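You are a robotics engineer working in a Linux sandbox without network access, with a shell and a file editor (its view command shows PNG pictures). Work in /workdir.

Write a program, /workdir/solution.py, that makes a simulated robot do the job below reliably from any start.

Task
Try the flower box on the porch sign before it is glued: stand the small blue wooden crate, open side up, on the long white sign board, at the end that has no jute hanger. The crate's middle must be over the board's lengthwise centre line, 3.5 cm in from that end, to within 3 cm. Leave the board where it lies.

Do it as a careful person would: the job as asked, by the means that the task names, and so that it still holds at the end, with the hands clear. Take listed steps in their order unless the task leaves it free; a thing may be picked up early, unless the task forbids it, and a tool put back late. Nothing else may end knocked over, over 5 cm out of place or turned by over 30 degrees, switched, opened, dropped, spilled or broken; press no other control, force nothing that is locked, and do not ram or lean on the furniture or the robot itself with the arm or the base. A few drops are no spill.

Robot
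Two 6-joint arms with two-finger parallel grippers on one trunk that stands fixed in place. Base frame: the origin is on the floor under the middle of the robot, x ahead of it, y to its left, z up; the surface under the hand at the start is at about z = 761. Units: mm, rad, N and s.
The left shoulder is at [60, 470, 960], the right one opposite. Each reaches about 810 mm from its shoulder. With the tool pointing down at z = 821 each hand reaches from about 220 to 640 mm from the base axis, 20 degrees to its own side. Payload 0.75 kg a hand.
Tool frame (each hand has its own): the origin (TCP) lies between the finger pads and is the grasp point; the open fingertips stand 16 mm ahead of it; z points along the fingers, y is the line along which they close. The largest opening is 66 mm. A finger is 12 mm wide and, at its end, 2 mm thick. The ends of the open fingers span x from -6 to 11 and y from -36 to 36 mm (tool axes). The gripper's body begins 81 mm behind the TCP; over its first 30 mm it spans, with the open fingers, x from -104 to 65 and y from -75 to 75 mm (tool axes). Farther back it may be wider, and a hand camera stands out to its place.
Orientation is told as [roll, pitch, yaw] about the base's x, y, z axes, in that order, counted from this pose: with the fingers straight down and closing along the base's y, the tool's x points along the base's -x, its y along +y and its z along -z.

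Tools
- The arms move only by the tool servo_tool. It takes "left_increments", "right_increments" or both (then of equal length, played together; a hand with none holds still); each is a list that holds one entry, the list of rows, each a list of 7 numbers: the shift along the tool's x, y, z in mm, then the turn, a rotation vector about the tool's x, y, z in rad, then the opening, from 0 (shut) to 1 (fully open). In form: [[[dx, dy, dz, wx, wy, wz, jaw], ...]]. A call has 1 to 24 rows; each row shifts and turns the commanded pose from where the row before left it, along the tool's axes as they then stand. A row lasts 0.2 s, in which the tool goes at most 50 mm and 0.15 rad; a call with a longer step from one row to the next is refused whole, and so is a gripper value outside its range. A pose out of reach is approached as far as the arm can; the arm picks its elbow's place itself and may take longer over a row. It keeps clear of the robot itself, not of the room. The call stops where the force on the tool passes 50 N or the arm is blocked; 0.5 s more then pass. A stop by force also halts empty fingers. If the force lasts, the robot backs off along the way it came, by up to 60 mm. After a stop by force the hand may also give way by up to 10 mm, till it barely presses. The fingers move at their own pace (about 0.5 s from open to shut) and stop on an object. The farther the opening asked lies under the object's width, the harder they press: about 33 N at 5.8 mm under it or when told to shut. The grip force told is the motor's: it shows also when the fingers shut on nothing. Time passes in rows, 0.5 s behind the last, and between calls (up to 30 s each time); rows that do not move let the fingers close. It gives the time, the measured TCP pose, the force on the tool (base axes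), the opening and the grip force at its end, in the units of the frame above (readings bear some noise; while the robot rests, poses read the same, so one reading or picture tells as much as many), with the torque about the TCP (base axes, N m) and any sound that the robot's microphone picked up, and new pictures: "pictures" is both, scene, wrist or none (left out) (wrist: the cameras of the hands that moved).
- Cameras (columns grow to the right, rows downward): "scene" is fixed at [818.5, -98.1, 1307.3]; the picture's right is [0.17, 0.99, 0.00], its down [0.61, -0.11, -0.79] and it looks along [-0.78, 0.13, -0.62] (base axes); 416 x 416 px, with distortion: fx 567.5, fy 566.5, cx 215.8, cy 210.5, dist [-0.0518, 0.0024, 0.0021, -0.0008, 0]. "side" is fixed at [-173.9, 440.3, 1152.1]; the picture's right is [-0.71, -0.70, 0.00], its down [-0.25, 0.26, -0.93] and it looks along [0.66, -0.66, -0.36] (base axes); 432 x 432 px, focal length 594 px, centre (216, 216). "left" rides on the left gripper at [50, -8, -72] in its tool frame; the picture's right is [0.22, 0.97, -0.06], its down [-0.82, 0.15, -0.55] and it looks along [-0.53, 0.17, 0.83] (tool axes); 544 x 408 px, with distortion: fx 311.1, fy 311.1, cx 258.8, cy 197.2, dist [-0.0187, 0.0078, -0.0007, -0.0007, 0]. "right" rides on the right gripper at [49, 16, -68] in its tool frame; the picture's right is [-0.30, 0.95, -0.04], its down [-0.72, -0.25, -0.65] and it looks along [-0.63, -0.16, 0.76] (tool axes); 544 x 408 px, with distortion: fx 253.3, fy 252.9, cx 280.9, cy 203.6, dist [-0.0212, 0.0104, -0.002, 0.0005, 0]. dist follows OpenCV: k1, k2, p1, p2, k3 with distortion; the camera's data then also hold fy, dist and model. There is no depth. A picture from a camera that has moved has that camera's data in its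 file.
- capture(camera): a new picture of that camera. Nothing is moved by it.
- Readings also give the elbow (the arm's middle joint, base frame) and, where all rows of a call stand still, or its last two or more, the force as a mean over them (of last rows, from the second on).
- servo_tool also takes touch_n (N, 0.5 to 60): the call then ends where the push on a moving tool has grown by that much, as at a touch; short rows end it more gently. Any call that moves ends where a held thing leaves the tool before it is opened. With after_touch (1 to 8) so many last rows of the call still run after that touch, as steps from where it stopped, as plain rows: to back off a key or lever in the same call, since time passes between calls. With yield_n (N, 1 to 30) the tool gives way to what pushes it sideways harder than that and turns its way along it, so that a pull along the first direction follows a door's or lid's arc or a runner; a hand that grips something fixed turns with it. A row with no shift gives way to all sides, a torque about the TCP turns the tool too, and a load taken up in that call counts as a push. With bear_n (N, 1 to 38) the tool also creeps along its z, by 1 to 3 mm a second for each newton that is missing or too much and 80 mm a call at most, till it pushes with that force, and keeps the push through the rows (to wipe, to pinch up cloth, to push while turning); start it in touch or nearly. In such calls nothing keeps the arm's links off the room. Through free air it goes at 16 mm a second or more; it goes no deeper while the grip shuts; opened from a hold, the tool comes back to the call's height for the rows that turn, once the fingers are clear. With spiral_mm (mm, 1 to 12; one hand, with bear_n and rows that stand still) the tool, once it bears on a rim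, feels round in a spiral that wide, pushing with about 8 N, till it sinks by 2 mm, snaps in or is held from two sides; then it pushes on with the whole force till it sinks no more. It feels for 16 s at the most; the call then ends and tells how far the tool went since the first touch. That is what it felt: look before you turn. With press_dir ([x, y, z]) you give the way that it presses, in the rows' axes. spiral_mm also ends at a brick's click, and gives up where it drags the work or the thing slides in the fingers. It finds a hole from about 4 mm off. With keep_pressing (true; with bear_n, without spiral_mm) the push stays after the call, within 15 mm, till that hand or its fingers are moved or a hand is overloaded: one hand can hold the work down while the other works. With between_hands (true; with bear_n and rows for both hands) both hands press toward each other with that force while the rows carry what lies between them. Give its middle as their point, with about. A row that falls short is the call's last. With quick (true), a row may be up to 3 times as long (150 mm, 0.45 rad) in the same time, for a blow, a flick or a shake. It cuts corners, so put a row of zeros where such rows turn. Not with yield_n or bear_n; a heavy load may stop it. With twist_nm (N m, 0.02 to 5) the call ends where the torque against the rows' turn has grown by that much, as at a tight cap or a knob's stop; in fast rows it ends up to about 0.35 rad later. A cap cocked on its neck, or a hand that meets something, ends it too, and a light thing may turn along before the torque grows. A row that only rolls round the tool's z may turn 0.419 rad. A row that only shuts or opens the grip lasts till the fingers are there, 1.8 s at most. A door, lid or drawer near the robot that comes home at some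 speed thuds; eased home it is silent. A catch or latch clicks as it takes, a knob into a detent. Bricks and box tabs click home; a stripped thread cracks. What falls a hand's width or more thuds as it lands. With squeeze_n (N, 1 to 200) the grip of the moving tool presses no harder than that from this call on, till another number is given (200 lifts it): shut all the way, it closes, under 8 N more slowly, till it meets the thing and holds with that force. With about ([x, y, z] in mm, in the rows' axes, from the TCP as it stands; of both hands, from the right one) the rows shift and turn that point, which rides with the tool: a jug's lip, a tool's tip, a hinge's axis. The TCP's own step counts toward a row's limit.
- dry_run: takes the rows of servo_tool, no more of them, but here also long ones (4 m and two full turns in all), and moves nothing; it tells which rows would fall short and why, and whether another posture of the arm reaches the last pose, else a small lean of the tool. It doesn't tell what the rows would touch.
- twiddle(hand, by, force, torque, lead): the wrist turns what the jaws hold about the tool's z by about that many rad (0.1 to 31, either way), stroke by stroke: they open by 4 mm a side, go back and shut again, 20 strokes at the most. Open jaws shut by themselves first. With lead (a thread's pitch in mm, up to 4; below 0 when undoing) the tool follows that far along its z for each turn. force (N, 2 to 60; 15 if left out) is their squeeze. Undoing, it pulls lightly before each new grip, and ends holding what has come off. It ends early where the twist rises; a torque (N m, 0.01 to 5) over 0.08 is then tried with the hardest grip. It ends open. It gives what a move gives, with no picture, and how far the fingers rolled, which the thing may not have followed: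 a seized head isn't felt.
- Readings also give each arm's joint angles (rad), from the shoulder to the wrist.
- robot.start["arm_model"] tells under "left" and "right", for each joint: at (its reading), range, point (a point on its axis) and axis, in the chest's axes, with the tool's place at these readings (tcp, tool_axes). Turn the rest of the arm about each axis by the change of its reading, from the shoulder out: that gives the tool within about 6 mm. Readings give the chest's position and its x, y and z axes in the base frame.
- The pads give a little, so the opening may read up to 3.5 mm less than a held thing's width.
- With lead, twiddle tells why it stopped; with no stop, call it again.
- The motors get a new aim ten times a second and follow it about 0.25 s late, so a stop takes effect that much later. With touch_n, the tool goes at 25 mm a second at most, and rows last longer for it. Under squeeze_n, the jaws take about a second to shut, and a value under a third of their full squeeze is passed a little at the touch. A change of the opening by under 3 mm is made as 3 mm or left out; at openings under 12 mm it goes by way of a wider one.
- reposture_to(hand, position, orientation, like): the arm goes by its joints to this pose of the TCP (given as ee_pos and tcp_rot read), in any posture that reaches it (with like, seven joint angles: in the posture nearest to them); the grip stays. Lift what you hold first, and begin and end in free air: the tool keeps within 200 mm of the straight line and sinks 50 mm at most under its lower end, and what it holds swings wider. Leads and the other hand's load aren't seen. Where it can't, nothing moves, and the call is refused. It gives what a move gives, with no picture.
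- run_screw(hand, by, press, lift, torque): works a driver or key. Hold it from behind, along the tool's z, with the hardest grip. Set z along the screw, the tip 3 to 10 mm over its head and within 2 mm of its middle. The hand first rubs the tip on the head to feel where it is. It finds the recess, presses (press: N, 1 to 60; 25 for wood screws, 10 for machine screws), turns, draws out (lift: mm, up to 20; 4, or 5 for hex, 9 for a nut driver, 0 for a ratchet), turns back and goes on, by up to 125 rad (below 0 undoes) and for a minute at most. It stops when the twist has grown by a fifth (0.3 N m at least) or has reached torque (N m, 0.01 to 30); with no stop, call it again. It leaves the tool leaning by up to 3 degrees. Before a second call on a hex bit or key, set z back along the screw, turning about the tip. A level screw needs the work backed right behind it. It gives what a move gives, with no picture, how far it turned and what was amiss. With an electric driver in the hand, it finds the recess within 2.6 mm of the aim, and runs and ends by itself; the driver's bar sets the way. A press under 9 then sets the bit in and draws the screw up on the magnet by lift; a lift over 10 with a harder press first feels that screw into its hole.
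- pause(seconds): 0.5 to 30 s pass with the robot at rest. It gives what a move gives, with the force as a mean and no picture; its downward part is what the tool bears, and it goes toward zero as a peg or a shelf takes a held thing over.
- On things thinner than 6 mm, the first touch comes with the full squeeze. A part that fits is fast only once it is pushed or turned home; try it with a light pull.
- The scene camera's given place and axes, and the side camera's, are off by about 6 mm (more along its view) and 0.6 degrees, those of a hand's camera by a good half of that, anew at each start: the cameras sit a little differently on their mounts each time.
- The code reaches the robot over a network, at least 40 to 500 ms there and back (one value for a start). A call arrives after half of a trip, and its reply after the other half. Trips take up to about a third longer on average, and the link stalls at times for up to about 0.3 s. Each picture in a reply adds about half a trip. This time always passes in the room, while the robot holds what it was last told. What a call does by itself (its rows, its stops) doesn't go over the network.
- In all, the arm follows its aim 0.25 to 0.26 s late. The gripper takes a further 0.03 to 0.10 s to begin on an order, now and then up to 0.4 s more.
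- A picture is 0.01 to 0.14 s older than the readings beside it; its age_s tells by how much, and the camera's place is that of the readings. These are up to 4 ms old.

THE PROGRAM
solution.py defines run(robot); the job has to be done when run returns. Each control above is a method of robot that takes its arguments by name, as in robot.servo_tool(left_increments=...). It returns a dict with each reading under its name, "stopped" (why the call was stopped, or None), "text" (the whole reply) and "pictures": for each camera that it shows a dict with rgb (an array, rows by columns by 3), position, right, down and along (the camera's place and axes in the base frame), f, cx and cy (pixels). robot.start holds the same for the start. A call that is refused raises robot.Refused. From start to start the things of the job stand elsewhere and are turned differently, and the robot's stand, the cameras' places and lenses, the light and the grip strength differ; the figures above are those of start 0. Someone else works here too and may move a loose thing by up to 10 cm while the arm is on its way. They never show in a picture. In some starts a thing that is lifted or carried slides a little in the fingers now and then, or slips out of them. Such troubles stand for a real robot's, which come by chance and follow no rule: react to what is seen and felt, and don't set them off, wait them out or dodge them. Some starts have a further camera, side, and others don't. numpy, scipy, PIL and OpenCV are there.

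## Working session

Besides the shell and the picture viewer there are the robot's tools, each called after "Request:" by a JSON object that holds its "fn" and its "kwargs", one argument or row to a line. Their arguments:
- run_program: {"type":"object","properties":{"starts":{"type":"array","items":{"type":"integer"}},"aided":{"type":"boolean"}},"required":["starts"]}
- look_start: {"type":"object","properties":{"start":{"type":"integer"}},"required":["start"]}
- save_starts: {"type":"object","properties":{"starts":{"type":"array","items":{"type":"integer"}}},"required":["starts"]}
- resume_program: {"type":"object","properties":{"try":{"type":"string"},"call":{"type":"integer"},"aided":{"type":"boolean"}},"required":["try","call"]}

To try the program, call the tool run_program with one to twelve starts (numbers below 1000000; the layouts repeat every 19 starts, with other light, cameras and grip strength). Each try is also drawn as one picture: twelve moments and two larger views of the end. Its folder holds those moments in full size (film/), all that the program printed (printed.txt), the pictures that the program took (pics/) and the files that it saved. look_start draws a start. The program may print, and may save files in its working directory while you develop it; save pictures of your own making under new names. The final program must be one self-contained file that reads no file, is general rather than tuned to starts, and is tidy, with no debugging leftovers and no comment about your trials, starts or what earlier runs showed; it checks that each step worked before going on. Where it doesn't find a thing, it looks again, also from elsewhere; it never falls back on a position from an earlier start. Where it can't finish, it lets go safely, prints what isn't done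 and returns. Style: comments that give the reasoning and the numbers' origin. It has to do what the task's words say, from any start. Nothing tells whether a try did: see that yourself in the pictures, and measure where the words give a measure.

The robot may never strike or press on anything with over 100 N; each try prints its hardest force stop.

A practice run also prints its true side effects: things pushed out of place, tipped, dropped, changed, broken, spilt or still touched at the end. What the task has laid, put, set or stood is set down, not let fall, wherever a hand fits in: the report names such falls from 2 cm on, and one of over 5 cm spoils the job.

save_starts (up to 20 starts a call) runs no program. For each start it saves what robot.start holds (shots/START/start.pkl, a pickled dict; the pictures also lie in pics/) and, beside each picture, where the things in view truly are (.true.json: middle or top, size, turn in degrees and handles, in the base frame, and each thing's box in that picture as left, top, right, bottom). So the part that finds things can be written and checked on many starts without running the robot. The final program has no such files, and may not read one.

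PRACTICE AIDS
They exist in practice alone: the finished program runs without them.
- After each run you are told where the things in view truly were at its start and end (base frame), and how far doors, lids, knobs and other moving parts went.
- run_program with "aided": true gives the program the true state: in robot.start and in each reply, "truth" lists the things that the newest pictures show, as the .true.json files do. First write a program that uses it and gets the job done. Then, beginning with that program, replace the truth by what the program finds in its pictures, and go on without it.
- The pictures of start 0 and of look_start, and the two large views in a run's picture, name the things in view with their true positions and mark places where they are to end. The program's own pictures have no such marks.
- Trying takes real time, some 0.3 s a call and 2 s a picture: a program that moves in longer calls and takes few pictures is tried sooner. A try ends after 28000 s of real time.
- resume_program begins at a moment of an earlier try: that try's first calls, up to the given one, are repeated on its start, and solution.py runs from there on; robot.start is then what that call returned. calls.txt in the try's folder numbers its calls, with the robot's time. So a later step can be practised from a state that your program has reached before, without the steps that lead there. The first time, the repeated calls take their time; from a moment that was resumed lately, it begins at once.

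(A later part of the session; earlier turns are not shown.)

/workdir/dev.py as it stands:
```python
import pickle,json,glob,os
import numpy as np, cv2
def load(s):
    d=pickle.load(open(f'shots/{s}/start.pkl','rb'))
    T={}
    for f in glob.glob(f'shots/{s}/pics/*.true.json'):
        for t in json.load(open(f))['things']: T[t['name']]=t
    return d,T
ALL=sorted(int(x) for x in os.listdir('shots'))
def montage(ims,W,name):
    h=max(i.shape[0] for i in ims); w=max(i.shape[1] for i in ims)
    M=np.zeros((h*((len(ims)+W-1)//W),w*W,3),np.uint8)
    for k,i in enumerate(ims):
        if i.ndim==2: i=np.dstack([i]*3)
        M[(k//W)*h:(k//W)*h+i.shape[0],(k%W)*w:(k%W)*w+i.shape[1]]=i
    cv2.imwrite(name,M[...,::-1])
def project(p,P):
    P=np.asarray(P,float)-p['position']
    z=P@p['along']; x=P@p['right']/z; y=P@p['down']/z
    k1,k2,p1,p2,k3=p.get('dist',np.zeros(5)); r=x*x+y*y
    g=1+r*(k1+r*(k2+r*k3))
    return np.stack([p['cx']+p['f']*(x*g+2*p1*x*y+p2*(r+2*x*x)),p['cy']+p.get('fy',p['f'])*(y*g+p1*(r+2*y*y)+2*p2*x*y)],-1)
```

Request:
{"fn": "run_program", "kwargs": {
  "starts": [1,3,5,9],
  "aided": true
}}

```text
start 1: the program ran to its end; ended at 68 s after 68 calls; force stops 0; side effects: none; picture: runs/005_start1/film.png
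truly, at the start (base frame, mm): small crate middle [400.0, -238.0, 805.0], turned -96.0 degrees; sign board foot end top [407.0, 55.0, 773.0], turned -95.0 degrees; small hook middle [495.0, -182.0, 794.0], turned -98.0 degrees; glue gun plug middle [420.0, -474.0, 836.0], turned 174.0 degrees; number three middle [559.0, 69.0, 772.0], turned -32.0 degrees; hot glue stick middle [563.0, -332.0, 774.0], turned -4.0 degrees; glue gun cord middle [481.0, -442.0, 774.0]; battery tealight middle [592.0, 180.0, 786.0], turned -88.0 degrees; sign board middle [432.0, 319.0, 773.0], turned -96.0 degrees; tool drawer middle [445.0, -71.0, 668.0], slid to 0.0 (shut 0.0, open 320.0); number seven middle [621.0, 9.0, 772.0], turned -28.0 degrees; number four middle [618.0, -99.0, 772.0], turned -42.0 degrees; lantern ring middle [650.0, 279.0, 905.0], turned to -0.0 degrees (shut -95.0, open 95.0); lantern door middle [617.0, 284.0, 814.0], turned to 0.0 degrees (shut 0.0, open 130.0); small lantern middle [650.0, 279.0, 830.0], turned -103.0 degrees; glue gun switch middle [703.0, -434.0, 806.0], slid to 0.0 (shut 0.0, open 9.0)
truly, at the end (base frame, mm): small crate middle [407.0, 52.0, 810.0], turned -1.0 degrees; glue gun plug middle [420.0, -474.0, 836.0], turned 174.0 degrees; glue gun cord middle [481.0, -442.0, 774.0]; sign board middle [432.0, 319.0, 773.0], turned -96.0 degrees; jute hanger middle [466.0, 663.0, 772.0]; hot glue stick middle [563.0, -332.0, 774.0], turned -4.0 degrees; paint dish middle [606.0, 448.0, 782.0], turned -96.0 degrees
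truly, parts that move: tool drawer slides from 0 (shut) to 320 (open) mm: 0 at the start, 0 to 0 on the way, 0 at the end; lantern ring turns from -95 (shut) to 95 (open) degrees: -0 at the start, -0 to -0 on the way, -0 at the end; lantern door turns from 0 (shut) to 130 (open) degrees: 0 at the start, 0 to 0 on the way, 0 at the end; glue gun switch slides from 0 (shut) to 9 (open) mm: 0 at the start, 0 to 0 on the way, 0 at the end; brush drawer slides from 0 (shut) to 320 (open) mm: 0 at the start, 0 to 0 on the way, 0 at the end; tealight switch slides from 0 (shut) to 6 (open) mm: 0 at the start, 0 to 0 on the way, 0 at the end

.
.
.
.
.
.
.
.
.
.
.
.
.
.
.
.
.
.
.
.
.
.
.
.
.
.
.
.
.
.
.
.
.
.
.
.
.
.
.
.
.
.
.
.
.
.
.
.
.
.
.
.
.
.
.
.
.
.
.
.
.
.
.
.
.
.
.
.
.
.
.
.
.
.
.
.
.
.
.
.
.
.
.
.
.
.
.
.
.
.
.
.
.
.
.
.
.
.
.
.
.
.
.
.
.
.
.
.
.
.
.
.
.
.
.
.
.
.
.
.
.
.
.
.
.
.
.
.
.
.
.
.
.
.
.
.
.
.
.
.
.
.
.
.
.
.
.
.
.
.
.
.
.
.
.
.
.
.
.
.
.
.
.
.
.
.
.
.
.
.
.
.
.
.
.
.
.
.
.
.
.
.
.
.
.
.
.
.
.
.
.
.
.
.
.
.
.
.
.
.
.
.
.
.
.
.
.
.
.
.
.
.
.
.
.
.
.
.
.
.
.
.
.
.
.
.
.
.
.
.
.
.
.
.
.
.
.
.
.
.
.
.
.
.
.
.
.
.
.
.
.
.
.
.
.
.
.
.
.
.
.
.
.
.
.
.
.
.
.
.
.
.
.
.
.
.
.
.
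.
.
.
.
.
.
.
.
.
.
.
.
.
.
.
.
.
.
.
.
.
.
.
.
.
.
.
.
.
.
.
.
.
.
.
.
.
.
.
.
.
.
.
.
.
.
.
.
.
.
.
.
.
.
.
.
.
.
.
.
.
.
.
.
.
.
.
.
.
.
.
.
.
.
.
.
.
.
.
.
.
.
.
.
.
.
.
.
.
.
.
.
.
.
.
.
.
.
.
.
.
.
.
.
.
.
.
.
.
.
.
.
.
.
.
.
.
.
.
.
.
.
.
.
.
.
.
.
.
.
.
.
.
.
.
.
.
.
.
.
.
.
.
.
.
.
.
.
.
.
.
.
.
.
.
.
.
.
.
.
.
.
.
.
.
.
.
.
.
.
.
.
.
.
.
.
.
.
.
.
.
.
.
.
.
.
.
.
.
.
.
.
.
.
.
.
.
.
.
.
.
.
.
.
.
.
.
.
.
.
.
.
.
.
.
.
.
.
.
.
.
.
.
.
.
.
.
.
.
.
.
.
.
.
.
.
.
.
.
.
.
.
.
.
.
.
.
.
.
.
.
.
.
.
.
.
.
.
.
.
.
.
.
.
.
.
.
.
.
.
.
.
.
.
.
.
.
.
.
.
.
.
.
.
.
.
.
.
.
.
.
.
.
.
.
.
.
.
.
.
.
.
.
.
.
.
.
.
.
.
.
.
.
.
.
.
.
.
.
.
.
.
.
.
.
.
.
.
.
.
.
.
.
.
.
.
.
.
.
.
.
.
.
.
.
.
.
.
.
.
.
.
.
.
.
.
.
.
.
.
.
.
.
.
.
.
.
.
.
.
.
.
.
.
.
.
.
.
.
.
.
.
.
.
.
.
.
.
.
.
.
.
.
.
.
.
.
.
.
.
.
.
.
.
.
.
.
.
.
.
.
.
.
.
.
.
.
.
.
.
.
.
.
.
.
.
.
.
.
.
.
.
.
.
.
.
.
.
.
.
.
.
.
.
.
.
.
.
.
.
.
.
.
.
.
.
.
.
.
.
.
.
.
.
.
.
.
.
.
.
.
.
.
.
.
.
.
.
.
.
.
.
.
.
.
.
.
.
.
.
.
.
.
.
.
.
.
.
.
.
.
.
.
.
.
.
.
.
.
.
.
.
.
.
.
.
.
.
.
.
.
.
.
.
.
.
.
.
.
.
.
.
.
.
.
.
.
.
.
.
.
.
.
.
.
.
.
.
.
.
.
.
.
.
.
.
.
.
.
.
.
.
.
.
.
.
.
.
.
.
.
.
.
.
.
.
.
.
.
.
.
.
.
.
.
.
.
.
.
.
.
.
.
.
.
.
.
.
.
.
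.
.
.
.
.
.
.
.
.
.
.
.
.
.
.
.
.
.
.
.
.
.
.
.
.
.
.
.
.
.
.
.
.
.
.
.
.
.
.
.
.
.
.
.
.
.
.
.
.
.
.
.
.
.
.
.
.
.
.
.
.
.
.
.
.
.
.
.
.
.
.
.
.
.
.
.
.
.
.
.
.
.
.
.
.
.
.
.
.
.
.
.
.
.
.
.
.
.
.
.
.
.
.
.
.
.
.
.
.
.
.
.
.
.
.
.
.
.
.
.
.
.
.
.
.
.
.
.
.
.
.
.
.
.
.
.
.
.
.
.
.
.
.
.
.
.
.
.
.
.
.
.
.
.
.
.
.
.
.
.
.
.
.
.
.
.
.
.
.
.
.
.
.
.
.
.
.
.
.
.
.
.
.
.
.
.
.
.
.
.
.
.
.
.
.
.
.
.
.
.
.
.
.
.
.
.
.
.
.
.
.
.
.
.
.
.
.
.
.
.
.
.
.
.
.
.
.
.
.
.
.
.
.
.
.
.
.
.
.
.
.
.
.
.
.
.
.
.
.
.
.
.
.
.
.
.
.
.
.
.
.
.
.
.
.
.
.
.
.
.
.
.
.
.
.
.
.
.
.
.
.
.
.
.
.
.
.
.
.
.
.
.
.
.
.
.
.
.
.
.
.
.
.
.
.
.
.
.
.
.
.
.
.
.
.
.
.
.
.
.
.
.
.
.
.
.
.
.
.
.
.
.
.
.
.
.
.
.
.
.
.
.
.
.
.
.
.
.
.
.
.
.
.
.
.
.
.
.
.
.
.
.
.
.
.
.
.
.
.
.
.

start 3: the program ran to its end; ended at 49 s after 59 calls; force stops 0; side effects: none; picture: runs/005_start3/film.png
truly, at the start (base frame, mm): small crate middle [376.0, -71.0, 799.0], turned -97.0 degrees; sign board foot end top [403.0, 137.0, 767.0], turned -97.0 degrees; glue gun plug middle [405.0, -392.0, 830.0], turned 173.0 degrees; number three middle [547.0, 168.0, 766.0], turned 52.0 degrees; number seven middle [535.0, 62.0, 766.0], turned -22.0 degrees; number four middle [553.0, -8.0, 766.0], turned 1.0 degrees; small hook middle [589.0, -100.0, 788.0], turned -144.0 degrees; hot glue stick middle [551.0, -253.0, 768.0], turned -5.0 degrees; glue gun cord middle [466.0, -361.0, 768.0]; sign board middle [433.0, 400.0, 767.0], turned -97.0 degrees; lantern door middle [578.0, 397.0, 808.0], turned to 0.0 degrees (shut 0.0, open 130.0); battery tealight middle [619.0, 319.0, 780.0], turned -40.0 degrees; small lantern middle [611.0, 401.0, 824.0], turned -87.0 degrees
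truly, at the end (base frame, mm): small crate middle [408.0, 135.0, 804.0], turned -6.0 degrees; sign board foot end top [403.0, 137.0, 767.0], turned -97.0 degrees; glue gun plug middle [405.0, -392.0, 830.0], turned 173.0 degrees; sign board middle [433.0, 400.0, 767.0], turned -97.0 degrees; glue gun cord middle [466.0, -361.0, 768.0]; lantern ring middle [611.0, 401.0, 899.0], turned to -0.0 degrees (shut -95.0, open 95.0); lantern door middle [578.0, 397.0, 808.0], turned to 0.0 degrees (shut 0.0, open 130.0); small lantern middle [611.0, 401.0, 824.0], turned -87.0 degrees; paint dish middle [609.0, 525.0, 776.0], turned -97.0 degrees
truly, parts that move: lantern door turns from 0 (shut) to 130 (open) degrees: 0 at the start, 0 to 0 on the way, 0 at the end; tealight switch slides from 0 (shut) to 6 (open) mm: 0 at the start, 0 to 0 on the way, 0 at the end; lantern ring turns from -95 (shut) to 95 (open) degrees: -0 at the start, -0 to -0 on the way, -0 at the end

.
.
.
.
.
.
.
.
.
.
.
.
.
.
.
.
.
.
.
.
.
.
.
.
.
.
.
.
.
.
.
.
.
.
.
.
.
.
.
.
.
.
.
.
.
.
.
.
.
.
.
.
.
.
.
.
.
.
.
.
.
.
.
.
.
.
.
.
.
.
.
.
.
.
.
.
.
.
.
.
.
.
.
.
.
.
.
.
.
.
.
.
.
.
.
.
.
.
.
.
.
.
.
.
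.
.
.
.
.
.
.
.
.
.
.
.
.
.
.
.
.
.
.
.
.
.
.
.
.
.
.
.
.
.
.
.
.
.
.
.
.
.
.
.
.
.
.
.
.
.
.
.
.
.
.
.
.
.
.
.
.
.
.
.
.
.
.
.
.
.
.
.
.
.
.
.
.
.
.
.
.
.
.
.
.
.
.
.
.
.
.
.
.
.
.
.
.
.
.
.
.
.
.
.
.
.
.
.
.
.
.
.
.
.
.
.
.
.
.
.
.
.
.
.
.
.
.
.
.
.
.
.
.
.
.
.
.
.
.
.
.
.
.
.
.
.
.
.
.
.
.
.
.
.
.
.
.
.
.
.
.
.
.
.
.
.
.
.
.
.
.
.
.
.
.
.
.
.
.
.
.
.
.
.
.
.
.
.
.
.
.
.
.
.
.
.
.
.
.
.
.
.
.
.
.
.
.
.
.
.
.
.
.
.
.
.
.
.
.
.
.
.
.
.
.
.
.
.
.
.
.
.
.
.
.
.
.
.
.
.
.
.
.
.
.
.
.
.
.
.
.
.
.
.
.
.
.
.
.
.
.
.
.
.
.
.
.
.
.
.
.
.
.
.
.
.
.
.
.
.
.
.
.
.
.
.
.
.
.
.
.
.
.
.
.
.
.
.
.
.
.
.
.
.
.
.
.
.
.
.
.
.
.
.
.
.
.
.
.
.
.
.
.
.
.
.
.
.
.
.
.
.
.
.
.
.
.
.
.
.
.
.
.
.
.
.
.
.
.
.
.
.
.
.
.
.
.
.
.
.
.
.
.
.
.
.
.
.
.
.
.
.
.
.
.
.
.
.
.
.
.
.
.
.
.
.
.
.
.
.
.
.
.
.
.
.
.
.
.
.
.
.
.
.
.
.
.
.
.
.
.
.
.
.
.
.
.
.
.
.
.
.
.
.
.
.
.
.
.
.
.
.
.
.
.
.
.
.
.
.
.
.
.
.
.
.
.
.
.
.
.
.
.
.
.
.
.
.
.
.
.
.
.
.
.
.
.
.
.
.
.
.
.
.
.
.
.
.
.
.
.
.
.
.
.
.
.
.
.
.
.
.
.
.
.
.
.
.
.
.
.
.
.
.
.
.
.
.
.
.
.
.
.
.
.
.
.
.
.
.
.
.
.
.
.
.
.
.
.
.
.
.
.
.
.
.
.
.
.
.
.
.
.
.
.
.
.
.
.
.
.
.
.
.
.
.
.
.
.
.
.
.
.
.
.
.
.
.
.
.
.
.
.
.
.
.
.
.
.
.
.
.
.
.
.
.
.
.
.
.
.
.
.
.
.
.
.
.
.
.
.
.
.
.
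.
.
.
.
.
.
.
.
.
.
.
.
.
.
.
.
.
.
.
.
.
.
.
.
.
.
.
.
.
.
.
.
.
.
.
.
.
.
.
.
.
.
.
.
.
.
.
.
.
.
.
.
.
.
.
.
.
.
.
.
.
.
.
.
.
.
.
.
.
.
.
.
.
.
.
.
.
.
.
.
.
.
.
.
.
.
.
.
.
.
.
.
.
.
.
.
.
.
.
.
.
.
.
.
.
.
.
.
.
.
.
.
.
.
.
.
.
.
.
.
.
.
.
.
.
.
.
.
.
.
.
.
.
.
.
.
.
.
.
.
.
.
.
.
.
.
.
.
.
.
.
.
.
.
.
.
.
.
.
.
.
.
.
.
.
.
.
.
.
.
.
.
.
.
.
.
.
.
.
.
.
.
.
.
.
.
.
.
.
.
.
.
.
.
.
.
.
.
.
.
.
.
.
.
.
.
.
.
.
.
.
.
.
.
.
.
.
.
.
.
.
.
.
.
.
.
.
.
.
.
.
.
.
.
.
.
.
.
.
.
.
.
.
.
.
.
.
.
.
.
.
.
.
.
.
.
.
.
.
.
.
.
.
.
.
.
.
.
.
.
.
.
.
.
.
.
.
.
.
.
.
.
.
.
.
.
.
.
.
.
.
.
.
.
.
.
.
.
.
.
.
.
.
.
.
.
.
.
.
.
.
.
.
.
.
.
.
.
.
.
.
.
.
.
.
.
.
.
.
.
.
.
.
.
.
.
.
.
.
.
.
.
.
.
.
.
.
.
.
.
.
.
.
.
.
.
.
.
.
.
.
.
.
.
.
.
.
.
.
.
.
.
.
.
.
.
.
.
.
.
.
.
.
.
.
.
.
.
.
.
.
.
.
.
.
.
.
.
.
.
.
.
.
.
.
.
.
.
.
.
.
.
.
.
.
.
.
.
.
.
.
.
.
.
.
.
.
.
.
.
.
.
.
.
.
.
.
.
.
.
.
.
.
.
.
.
.
.
.
.
.
.
.
.
.
.
.
.
.
.
.
.
.
.
.
.
.
.
.
.
.
.
.
.
.
.
.
.
.
.
.
.
.
.
.
.
.
.
.
.
.
.
.
.
.
.
.
.
.
.
.
.
.
.
.
.
.
.
.
.
.
.
.
.
.
.
.
.
.
.
.
.
.
.
.
.
.
.
.
.
.
.
.
.
.
.
.
.
.
.
.
.
.
.
.

start 5: the program ran to its end; ended at 50 s after 58 calls; force stops 0; side effects: none; picture: runs/005_start5/film.png
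truly, at the start (base frame, mm): small crate middle [298.0, 12.0, 799.0], turned -90.0 degrees; sign board foot end top [378.0, 298.0, 768.0], turned -90.0 degrees; glue gun plug middle [443.0, -227.0, 830.0], turned -180.0 degrees; sign board middle [377.0, 563.0, 767.0], turned -90.0 degrees; glue gun cord middle [501.0, -189.0, 769.0]; hot glue stick middle [571.0, -72.0, 768.0], turned 2.0 degrees; small hook middle [586.0, 72.0, 788.0], turned -145.0 degrees; battery tealight middle [507.0, 481.0, 780.0], turned -39.0 degrees; lantern ring middle [548.0, 600.0, 899.0], turned to -0.0 degrees (shut -95.0, open 95.0); number seven middle [512.0, 242.0, 766.0], turned -14.0 degrees; lantern door middle [517.0, 589.0, 808.0], turned to 0.0 degrees (shut 0.0, open 130.0); number four middle [566.0, 201.0, 766.0], turned -27.0 degrees; small lantern middle [548.0, 600.0, 824.0], turned -73.0 degrees; number three middle [590.0, 381.0, 766.0], turned -19.0 degrees
truly, at the end (base frame, mm): small crate middle [386.0, 291.0, 804.0], turned -177.0 degrees; sign board middle [377.0, 563.0, 767.0], turned -90.0 degrees; lantern ring middle [548.0, 600.0, 899.0], turned to -0.0 degrees (shut -95.0, open 95.0); lantern door middle [517.0, 589.0, 808.0], turned to 0.0 degrees (shut 0.0, open 130.0); battery tealight middle [507.0, 481.0, 780.0], turned -39.0 degrees; glue gun plug middle [443.0, -227.0, 830.0], turned -180.0 degrees; small lantern middle [548.0, 600.0, 824.0], turned -73.0 degrees; number seven middle [512.0, 242.0, 766.0], turned -14.0 degrees
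truly, parts that move: lantern ring turns from -95 (shut) to 95 (open) degrees: -0 at the start, -0 to -0 on the way, -0 at the end; lantern door turns from 0 (shut) to 130 (open) degrees: 0 at the start, 0 to 0 on the way, 0 at the end; tool drawer slides from 0 (shut) to 320 (open) mm: 0 at the start, 0 to 0 on the way, 0 at the end; tealight switch slides from 0 (shut) to 6 (open) mm: 0 at the start, 0 to 0 on the way, 0 at the end

.
.
.
.
.
.
.
.
.
.
.
.
.
.
.
.
.
.
.
.
.
.
.
.
.
.
.
.
.
.
.
.
.
.
.
.
.
.
.
.
.
.
.
.
.
.
.
.
.
.
.
.
.
.
.
.
.
.
.
.
.
.
.
.
.
.
.
.
.
.
.
.
.
.
.
.
.
.
.
.
.
.
.
.
.
.
.
.
.
.
.
.
.
.
.
.
.
.
.
.
.
.
.
.
.
.
.
.
.
.
.
.
.
.
.
.
.
.
.
.
.
.
.
.
.
.
.
.
.
.
.
.
.
.
.
.
.
.
.
.
.
.
.
.
.
.
.
.
.
.
.
.
.
.
.
.
.
.
.
.
.
.
.
.
.
.
.
.
.
.
.
.
.
.
.
.
.
.
.
.
.
.
.
.
.
.
.
.
.
.
.
.
.
.
.
.
.
.
.
.
.
.
.
.
.
.
.
.
.
.
.
.
.
.
.
.
.
.
.
.
.
.
.
.
.
.
.
.
.
.
.
.
.
.
.
.
.
.
.
.
.
.
.
.
.
.
.
.
.
.
.
.
.
.
.
.
.
.
.
.
.
.
.
.
.
.
.
.
.
.
.
.
.
.
.
.
.
.
.
.
.
.
.
.
.
.
.
.
.
.
.
.
.
.
.
.
.
.
.
.
.
.
.
.
.
.
.
.
.
.
.
.
.
.
.
.
.
.
.
.
.
.
.
.
.
.
.
.
.
.
.
.
.
.
.
.
.
.
.
.
.
.
.
.
.
.
.
.
.
.
.
.
.
.
.
.
.
.
.
.
.
.
.
.
.
.
.
.
.
.
.
.
.
.
.
.
.
.
.
.
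.
.
.
.
.
.
.
.
.
.
.
.
.
.
.
.
.
.
.
.
.
.
.
.
.
.
.
.
.
.
.
.
.
.
.
.
.
.
.
.
.
.
.
.
.
.
.
.
.
.
.
.
.
.
.
.
.
.
.
.
.
.
.
.
.
.
.
.
.
.
.
.
.
.
.
.
.
.
.
.
.
.
.
.
.
.
.
.
.
.
.
.
.
.
.
.
.
.
.
.
.
.
.
.
.
.
.
.
.
.
.
.
.
.
.
.
.
.
.
.
.
.
.
.
.
.
.
.
.
.
.
.
.
.
.
.
.
.
.
.
.
.
.
.
.
.
.
.
.
.
.
.
.
.
.
.
.
.
.
.
.
.
.
.
.
.
.
.
.
.
.
.
.
.
.
.
.
.
.
.
.
.
.
.
.
.
.
.
.
.
.
.
.
.
.
.
.
.
.
.
.
.
.
.
.
.
.
.
.
.
.
.
.
.
.
.
.
.
.
.
.
.
.
.
.
.
.
.
.
.
.
.
.
.
.
.
.
.
.
.
.
.
.
.
.
.
.
.
.
.
.
.
.
.
.
.
.
.
.
.
.
.
.
.
.
.
.
.
.
.
.
.
.
.
.
.
.
.
.
.
.
.
.
.
.
.
.
.
.
.
.
.
.
.
.
.
.
.
.
.
.
.
.
.
.
.
.
.
.
.
.
.
.
.
.
.
.
.
.
.
.
.
.
.
.
.
.
.
.
.
.
.
.
.
.
.
.
.
.
.
.
.
.
.
.
.
.
.
.
.
.
.
.
.
.
.
.
.
.
.
.
.
.
.
.
.
.
.
.
.
.
.
.
.
.
.
.
.
.
.
.
.
.
.
.
.
.
.
.
.
.
.
.
.
.
.
.
.
.
.
.
.
.
.
.
.
.
.
.
.
.
.
.
.
.
.
.
.
.
.
.
.
.
.
.
.
.
.
.
.
.
.
.
.
.
.
.
.
.
.
.
.
.
.
.
.
.
.
.
.
.
.
.
.
.
.
.
.
.
.
.
.
.
.
.
.
.
.
.
.
.
.
.
.
.
.
.
.
.
.
.
.
.
.
.
.
.
.
.
.
.
.
.
.
.
.
.
.
.
.
.
.
.
.
.
.
.
.
.
.
.
.
.
.
.
.
.
.
.
.
.
.
.
.
.
.
.
.
.
.
.
.
.
.
.
.
.
.
.
.
.
.
.
.
.
.
.
.
.
.
.
.
.
.
.
.
.
.
.
.
.
.
.
.
.
.
.
.
.
.
.
.
.
.
.
.
.
.
.
.
.
.
.
.
.
.
.
.
.
.
.
.
.
.
.
.
.
.
.
.
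.
.
.
.
.
.
.
.
.
.
.
.
.
.
.
.
.
.
.
.
.
.
.
.
.
.
.
.
.
.
.
.
.
.
.
.
.
.
.
.
.
.
.
.
.
.
.
.
.
.
.
.
.
.
.
.
.
.
.
.
.
.
.
.
.
.
.
.
.
.
.
.
.
.
.
.
.
.
.
.
.
.
.
.
.
.
.
.
.
.
.
.
.
.
.
.
.
.
.
.
.
.
.
.
.
.
.
.
.
.
.
.
.
.
.
.
.
.
.
.
.
.
.
.
.
.
.
.
.
.
.
.
.
.
.
.
.
.
.
.
.
.
.
.
.
.
.
.
.
.
.
.
.
.
.
.
.
.
.
.
.
.
.
.
.
.
.
.
.
.
.
.
.
.
.
.
.
.
.
.
.
.
.
.
.
.
.
.
.
.
.
.
.
.
.
.
.
.
.
.
.
.
.
.
.
.
.
.
.
.
.
.
.
.
.
.
.
.
.
.
.
.
.
.
.
.
.
.
.
.
.
.
.
.
.
.
.
.
.
.
.
.
.
.
.
.
.
.
.
.
.
.
.
.
.
.
.
.
.
.
.
.
.
.
.
.
.
.
.

start 9: the program ran to its end; ended at 78 s after 63 calls; force stops 0; side effects: none; picture: runs/005_start9/film.png
truly, at the start (base frame, mm): small crate middle [256.0, -84.0, 790.0], turned -85.0 degrees; sign board foot end top [355.0, 135.0, 759.0], turned -85.0 degrees; lantern ring middle [485.0, 426.0, 890.0], turned to -0.0 degrees (shut -95.0, open 95.0); small lantern middle [485.0, 426.0, 815.0], turned -129.0 degrees; battery tealight middle [465.0, 335.0, 771.0], turned -71.0 degrees; tealight switch middle [445.0, 331.0, 762.0], slid to 0.0 (shut 0.0, open 6.0); lantern door middle [457.0, 446.0, 800.0], turned to 0.0 degrees (shut 0.0, open 130.0); number three middle [545.0, 224.0, 757.0], turned 51.0 degrees; sign board middle [333.0, 399.0, 758.0], turned -85.0 degrees; number seven middle [535.0, 126.0, 757.0], turned 1.0 degrees; glue stick stub middle [592.0, 480.0, 759.0], turned 42.0 degrees; glue gun plug middle [462.0, -383.0, 821.0], turned -175.0 degrees; hot glue stick middle [578.0, -218.0, 759.0], turned 7.0 degrees; number four middle [536.0, 9.0, 758.0], turned 6.0 degrees; small hook middle [594.0, -55.0, 780.0], turned -37.0 degrees; paint dish middle [480.0, 557.0, 767.0], turned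 -85.0 degrees
truly, at the end (base frame, mm): small crate middle [367.0, 122.0, 795.0], turned -168.0 degrees; sign board foot end top [355.0, 135.0, 759.0], turned -85.0 degrees; lantern ring middle [485.0, 426.0, 890.0], turned to -0.0 degrees (shut -95.0, open 95.0); sign board middle [333.0, 399.0, 758.0], turned -85.0 degrees; lantern door middle [457.0, 446.0, 800.0], turned to 0.0 degrees (shut 0.0, open 130.0); small lantern middle [485.0, 426.0, 815.0], turned -129.0 degrees; paint dish middle [480.0, 557.0, 767.0], turned -85.0 degrees; battery tealight middle [465.0, 335.0, 771.0], turned -71.0 degrees; glue gun cord middle [517.0, -341.0, 760.0]; jute hanger middle [304.0, 744.0, 757.0]; paint dish middle [575.0, 564.0, 767.0], turned -85.0 degrees; glue stick stub middle [592.0, 480.0, 759.0], turned 42.0 degrees
truly, parts that move: lantern ring turns from -95 (shut) to 95 (open) degrees: -0 at the start, -0 to -0 on the way, -0 at the end; tealight switch slides from 0 (shut) to 6 (open) mm: 0 at the start, 0 to 0 on the way, 0 at the end; lantern door turns from 0 (shut) to 130 (open) degrees: 0 at the start, 0 to 0 on the way, 0 at the end; tool drawer slides from 0 (shut) to 320 (open) mm: 0 at the start, 0 to 0 on the way, 0 at the end

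.
.
.
.
.
.
.
.
.
.
.
.
.
.
.
.
.
.
.
.
.
.
.
.
.
.
.
.
.
.
.
.
.
.
.
.
.
.
.
.
.
.
.
.
.
.
.
.
.
.
.
.
.
.
.
.
.
.
.
.
.
.
.
.
.
.
.
.
.
.
.
.
.
.
.
.
.
.
.
.
.
.
.
.
.
.
.
.
.
.
.
.
.
.
.
.
.
.
.
.
.
.
.
.
.
.
.
.
.
.
.
.
.
.
.
.
.
.
.
.
.
.
.
.
.
.
.
.
.
.
.
.
.
.
.
.
.
.
.
.
.
.
.
.
.
.
.
.
.
.
.
.
.
.
.
.
.
.
.
.
.
.
.
.
.
.
.
.
.
.
.
.
.
.
.
.
.
.
.
.
.
.
.
.
.
.
.
.
.
.
.
.
.
.
.
.
.
.
.
.
.
.
.
.
.
.
.
.
.
.
.
.
.
.
.
.
.
.
.
.
.
.
.
.
.
.
.
.
.
.
.
.
.
.
.
.
.
.
.
.
.
.
.
.
.
.
.
.
.
.
.
.
.
.
.
.
.
.
.
.
.
.
.
.
.
.
.
.
.
.
.
.
.
.
.
.
.
.
.
.
.
.
.
.
.
.
.
.
.
.
.
.
.
.
.
.
.
.
.
.
.
.
.
.
.
.
.
.
.
.
.
.
.
.
.
.
.
.
.
.
.
.
.
.
.
.
.
.
.
.
.
.
.
.
.
.
.
.
.
.
.
.
.
.
.
.
.
.
.
.
.
.
.
.
.
.
.
.
.
.
.
.
.
.
.
.
.
.
.
.
.
.
.
.
.
.
.
.
.
.
.
.
.
.
.
.
.
.
.
.
.
.
.
.
.
.
.
.
.
.
.
.
.
.
.
.
.
.
.
.
.
.
.
.
.
.
.
.
.
.
.
.
.
.
.
.
.
.
.
.
.
.
.
.
.
.
.
.
.
.
.
.
.
.
.
.
.
.
.
.
.
.
.
.
.
.
.
.
.
.
.
.
.
.
.
.
.
.
.
.
.
.
.
.
.
.
.
.
.
.
.
.
.
.
.
.
.
.
.
.
.
.
.
.
.
.
.
.
.
.
.
.
.
.
.
.
.
.
.
.
.
.
.
.
.
.
.
.
.
.
.
.
.
.
.
.
.
.
.
.
.
.
.
.
.
.
.
.
.
.
.
.
.
.
.
.
.
.
.
.
.
.
.
.
.
.
.
.
.
.
.
.
.
.
.
.
.
.
.
.
.
.
.
.
.
.
.
.
.
.
.
.
.
.
.
.
.
.
.
.
.
.
.
.
.
.
.
.
.
.
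.
.
.
.
.
.
.
.
.
.
.
.
.
.
.
.
.
.
.
.
.
.
.
.
.
.
.
.
.
.
.
.
.
.
.
.
.
.
.
.
.
.
.
.
.
.
.
.
.
.
.
.
.
.
.
.
.
.
.
.
.
.
.
.
.
.
.
.
.
.
.
.
.
.
.
.
.
.
.
.
.
.
.
.
.
.
.
.
.
.
.
.
.
.
.
.
.
.
.
.
.
.
.
.
.
.
.
.
.
.
.
.
.
.
.
.
.
.
.
.
.
.
.
.
.
.
.
.
.
.
.
.
.
.
.
.
.
.
.
.
.
.
.
.
.
.
.
.
.
.
.
.
.
.
.
.
.
.
.
.
.
.
.
.
.
.
.
.
.
.
.
.
.
.
.
.
.
.
.
.
.
.
.
.
.
.
.
.
.
.
.
.
.
.
.
.
.
.
.
.
.
.
.
.
.
.
.
.
.
.
.
.
.
.
.
.
.
.
.
.
.
.
.
.
.
.
.
.
.
.
.
.
.
.
.
.
.
.
.
.
.
.
.
.
.
.
.
.
.
.
.
.
.
.
.
.
.
.
.
.
.
.
.
.
.
.
.
.
.
.
.
.
.
.
.
.
.
.
.
.
.
.
.
.
.
.
.
.
.
.
.
.
.
.
.
.
.
.
.
.
.
.
.
.
.
.
.
.
.
.
.
.
.
.
.
.
.
.
.
.
.
.
.
.
.
.
.
.
.
.
.
.
.
.
.
.
.
.
.
.
.
.
.
.
.
.
.
.
.
.
.
.
.
.
.
.
.
.
.
.
.
.
.
.
.
.
.
.
.
.
.
.
.
.
.
.
.
.
.
.
.
.
.
.
.
.
.
.
.
.
.
.
.
.
.
.
.
.
.
.
.
.
.
.
.
.
.
.
.
.
.
.
.
.
.
.
.
.
.
.
.
.
.
.
.
.
.
.
.
.
.
.
.
.
.
.
.
.
.
.
.
.
.
.
.
.
.
.
.
.
.
.
.
.
.
.
.
.
.
.
.
.
.
.
.
.
.
.
.
.
.
.
.
.
.
.
.
.
.
.
.
.
.
.
.
.
.
.
.
.
.
.
.
.
.
.
.
.
.
.
.
.
.
.
.
.
.
.
.
.
.
.
.
.
.
.
.
.
.
.
.
.
.
.
.
.
.
.
.
.
.
.
.
.
.
.
.
.
.
.
.
.
.
.
.
.
.
.
.
.
.
.
.
.
.
.
.
.
.
.
.
.
.
.
.
.
.
.
.
.
.
.
.
.
.
.
.
.
.
.
.
.
.
.
.
.
.
.
.
.
.
.
.
.
.
.
.
.
.
.
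.
.
.
.
.
.
.
.
.
.
.
.
.
.
.
.
.
.
.
.
.
.
.
.
.
.
.
.
.
.
.
.
.
.
.
.
.
.
.
.
.
.
.
.
.
.
.
.
.
```

```bash
cd /workdir; sed -i "/print('.\\\\n'/d" solution.py; cp solution.py aided_probe.py; for s in 1 9; do grep -v '^\.$' runs/005_start$s/printed.txt | grep -v -E '^(park|end|far|look|up)' | sed 's/ None//; s/\.0,/,/g; s/\.0\]/]/g; s/  */ /g' | cut -c1-170; done; grep -h plan runs/005_start[35]/printed.txt
```

```text
plan (np.float64(2.9220404191764517), 'right', 2, array([-72., 0., -20.]), np.float64(-0.10471975511966036), np.float64(-0.3490658503988659), np.float64(1.58824961931484)
hover r 19.1 [ 386.8 -162.6 880.5] e [-0.3 1.6 3.1] [ 0.6 -0.5 -0.1] F [0.8, 3.1, 5.2] w 66.0 [398, -195, 805] -92.0 0 [769, 841]
back r 21.4 [ 360.9 -165.9 932.9] e [ 1. -4.5 -19.7] [-1.8 1.1 0.1] F [0.6, 0.8, -7.8] w 66.0 [398, -169, 805] -88.0 0 [769, 841]
plan (np.float64(2.831283298072746), 'right', 2, array([-72., 0., -20.]), np.float64(0.034906585039886195), np.float64(-0.3490658503988659), np.float64(1.4486232791552935
hover r 30.4 [376.2 -92.5 880.2] e [1.2 5.3 2.8] [ 0.1 -0.2 0.2] F [0.9, 3, 4.4] w 66.0 [398, -169, 805] -88.0 0 [769, 841]
hover r 31.3 [375.9 -98.6 872.7] e [ 0.9 -0.8 -4.7] [-0.4 0. 0. ] F [3.3, 5.3, 3.3] w 66.0 [398, -169, 805] -88.0 0 [769, 841]
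down r 33.8 [394. -99.3 823.5] e [-1.5 -2.3 2.5] [-0.3 0.5 0.1] F [-8, -10.3, 3.3] w 53.0 [398, -169, 805] -88.0 0 [769, 841]
shut r 36.6 [395.6 -98.5 823. ] e [ 1.6 0.8 -0.5] [ 0.4 -0.2 0.1] F [-6.35, -8.81, 2.2] w 2.8 [398, -175, 805] -89.0 0 [769, 841]
lift r 37.9 [ 392.3 -100.6 826.1] e [ -3.2 -3.6 -19.9] [-1.7 1.1 -0.3] F [0.5, -1.1, -10] w 2.8 [393, -178, 810] -89.0 2 [771, 848]
lift r 39.3 [394. -96.6 847.9] e [-1.5 0.4 1.9] [-0.1 0.1 0.3] F [0.8, 2.2, -9.9] w 2.8 [396, -173, 829] -89.0 0 [793, 866]
carry r 42.0 [370.1 -30.6 866.6] e [ 4.7 1.2 19.6] [ 1.6 -1.3 -0.4] F [-8.2, -13.1, 1.7] w 2.8 [406, -98, 846] -62.0 3 [806, 886]
carry r 43.7 [343.4 19.5 847.4] e [ 0. 0.3 -0.6] [-0.1 -0.1 -0.1] F [-8.5, -16.1, 0.5] w 2.8 [406, -24, 828] -34.0 2 [789, 866]
carry r 46.5 [332.5 63.1 849. ] e [-2.8 1.8 0. ] [ 0.2 -0.1 0.3] F [-12, -18.9, -0.2] w 2.8 [406, 54, 829] -5.0 3 [789, 869]
lower r 48.8 [333.6 63.4 842.4] e [ 1.1 0.3 -0.6] [-0.2 -0. 0.3] F [-5.5, -8.87, 2.53] w 2.8 [407, 55, 823] -5.0 3 [783, 863]
lower r 50.1 [334.4 64.6 838.9] e [0.8 1.2 2.5] [ 0.3 -0.1 -0. ] F [-1.54, -1.63, 3.35] w 2.8 [408, 56, 819] -5.0 3 [779, 859]
lower r 51.5 [334.9 65.1 834.3] e [0.5 0.5 1.4] [ 0.1 -0.1 0.1] F [1.26, 3.35, 4.58] w 2.8 [408, 57, 815] -5.0 3 [774, 855]
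lower r 52.8 [335.2 65.9 829.5] e [0.3 0.8 1.2] [ 0.2 -0.2 -0. ] F [1.35, 3.08, 5.55] w 2.8 [409, 57, 812] -5.0 2 [774, 850]
lower r 54.1 [335.7 66.4 827.8] e [0.5 0.5 4.3] [ 0.1 -0.1 -0. ] F [0.81, 0.74, 8.61] w 2.8 [410, 58, 811] -5.0 2 [774, 848]
lower r 55.5 [335.9 67.6 826.3] e [0.2 1.2 4.5] [ 0.5 -0.1 -0.1] F [1.26, 2.93, 10.4] w 2.8 [410, 59, 810] -5.0 0 [774, 846]
lower r 56.8 [336.6 68.6 826.1] e [0.7 1. 5.8] [ 0.5 -0.2 -0.1] F [4.18, 6.61, 16.72] w 2.8 [410, 60, 810] -6.0 0 [774, 846]
expected [335.3 61.3 824. ]
open r 59.1 [336.5 68.4 826.1] e [-0.1 -0.2 0. ] [-0.1 0. 0.1] F [-5.33, -9.23, -0.64] w 39.8 [410, 60, 810] -6.0 0 [774, 846]

plan (np.float64(1.4064169729339215), 'left', 2, array([-72., 0., -20.]), np.float64(0.08726646259971638), np.float64(0.0), np.float64(-1.5707963267948966))
hover l 25.6 [250.3 -17.3 872.3] e [ 0.6 -5. 6.3] [-0.1 -0.4 -0.1] F [1, -5.1, 5.6] w 66.0 [256, -84, 790] -85.0 0 [754, 826]
hover l 26.7 [248.4 -11.4 858.8] e [-1.3 0.9 -7.2] [0.2 0.4 0.4] F [3.7, -10.1, 3.5] w 66.0 [256, -84, 790] -85.0 0 [754, 826]
hover l 27.8 [248.5 -11. 858.8] e [-1.2 1.3 -7.2] [ 0.4 0.4 -0. ] F [1, -3, -2.1] w 66.0 [256, -84, 790] -85.0 0 [754, 826]
down l 31.4 [251.9 -15.4 819.8] e [ 2.2 -3.1 13.8] [-0.8 -0.3 -0. ] F [1.3, -4.1, 5.7] w 52.9 [256, -84, 790] -85.0 0 [754, 826]
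down l 32.5 [250.8 -12.5 806.1] e [ 1.1 -0.2 0.1] [-0.4 -0.1 -0. ] F [0.1, -5, 5.9] w 52.9 [256, -84, 790] -85.0 0 [754, 826]
shut l 35.9 [251. -12.2 805.2] e [ 0.2 0.3 -0.9] [ 0. -0.2 -0. ] F [2.28, -5.46, 5.8] w 2.8 [265, -82, 790] -78.0 0 [754, 826]
lift l 37.4 [247.1 -3.6 807.5] e [ -2.6 8.7 -23.5] [ 2.5 0.9 -0. ] F [-3, 5.2, -7.8] w 2.8 [260, -73, 791] -78.0 1 [754, 829]
lift l 38.9 [248.9 -9.8 824.9] e [-0.8 2.5 -6.1] [0.9 0.5 0.1] F [-0.5, 1.3, -9.7] w 2.8 [262, -79, 807] -78.0 2 [767, 846]
lift l 40.0 [250.4 -13.1 832.6] e [ 0.7 -0.8 1.6] [-0.2 -0.1 -0. ] F [5.2, -9.9, -7] w 2.8 [264, -83, 816] -78.0 1 [778, 854]
carry l 44.0 [317.4 50.1 836.2] e [-2. -4.2 3.9] [-0.8 0.1 -0.1] F [11.8, -20.4, -4.9] w 2.8 [293, -17, 820] -108.0 1 [783, 857]
carry l 46.1 [379.9 102.3 835.2] e [-1.1 -1. 1.5] [-0.3 0.5 0.3] F [4.3, -5.1, -7] w 2.8 [324, 56, 819] -138.0 2 [781, 857]
carry l 49.9 [427.4 141.7 841.5] e [0.7 0.4 6.5] [-0.8 -0.4 -0.2] F [-9.8, 7.6, -3.6] w 2.8 [355, 129, 823] -168.0 4 [784, 862]
lower l 53.2 [429.2 140.2 842.3] e [ 1.8 -1.5 6.8] [-0.4 -0.4 0. ] F [-4.3, 3.96, 1.16] w 2.8 [357, 128, 824] -168.0 4 [784, 863]
lower l 54.8 [431.4 138.3 842. ] e [ 2.2 -1.9 5.7] [-0.5 -0.7 0. ] F [-0.92, 0.59, 4.07] w 2.8 [360, 126, 822] -168.0 5 [781, 863]
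lower l 56.3 [432.4 137.5 837.7] e [ 1. -0.8 1.7] [-0.2 -0.1 0. ] F [3.4, -3.12, 5.46] w 2.8 [361, 125, 818] -168.0 5 [777, 859]
lower l 57.9 [432.2 137.6 831.1] e [-0.2 0.1 -0.6] [-0. 0.1 0.1] F [2.92, -3.17, 5.35] w 2.8 [361, 125, 811] -168.0 5 [770, 853]
lower l 59.4 [432.5 137.4 825.4] e [ 0.3 -0.2 0.3] [ 0. 0. -0.1] F [3.05, -3.08, 4.87] w 2.8 [361, 125, 806] -168.0 5 [764, 847]
lower l 60.9 [432.7 137.6 819.1] e [ 0.2 0.2 -0.3] [-0. -0. 0.1] F [3.53, -2.94, 5.61] w 2.8 [361, 125, 800] -168.0 5 [759, 841]
lower l 62.4 [433.3 137. 815.2] e [ 0.6 -0.6 2.1] [-0.1 -0.1 -0.1] F [2.19, -2.42, 6.97] w 2.8 [362, 124, 797] -168.0 4 [759, 836]
lower l 63.9 [434. 136.1 812.5] e [ 0.7 -0.9 3.3] [-0.3 -0.3 0.1] F [3.63, -2.97, 11.11] w 2.8 [362, 124, 795] -168.0 0 [759, 832]
lower l 65.5 [435.7 135.3 812.2] e [ 1.7 -0.8 5.7] [-0.3 -0.4 0. ] F [1.33, 0.18, 15.28] w 2.8 [364, 123, 797] -168.0 2 [759, 835]
lower l 67.0 [438.1 134.6 811.8] e [ 2.4 -0.7 5.6] [-0.4 -0.5 0. ] F [-0.11, 1.77, 20.37] w 2.8 [366, 123, 800] -169.0 4 [758, 842]
expected [426.7 141.3 810. ]
open l 68.6 [433.9 138.1 796. ] e [ -4.2 3.5 -15.8] [ 0.8 1. -0.2] F [3.17, -2.05, 8.15] w 39.8 [367, 122, 795] -168.0 0 [759, 831]

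plan (np.float64(2.6924727765847223), 'left', 2, array([-72.,   0., -20.]), np.float64(-0.12217304763960257), np.float64(-0.3490658503988659), np.float64(1.5707963267948966))
plan (np.float64(0.7853981633974483), 'left', 2, array([-72.,   0., -20.]), np.float64(0.0), np.float64(0.0), np.float64(-1.5707963267948966))
```

```bash
cd /workdir; python3 -c "
from dev import *
ims=[]
for s in (1,9):
    for tag,r in pickle.load(open(f'runs/005_start{s}/log.pkl','rb')):
        if tag in('end','far','look','hover','down','carry','up'):
            h='left' if 'left' in r['pictures'] else 'right'
            im=r['pictures'][h]['rgb'].copy(); cv2.putText(im,tag,(5,20),0,.7,(255,255,0),2); ims.append(cv2.resize(im,None,fx=.75,fy=.75,interpolation=cv2.INTER_AREA))
montage(ims,4,'v.png')"
```

```text
(no output)
```

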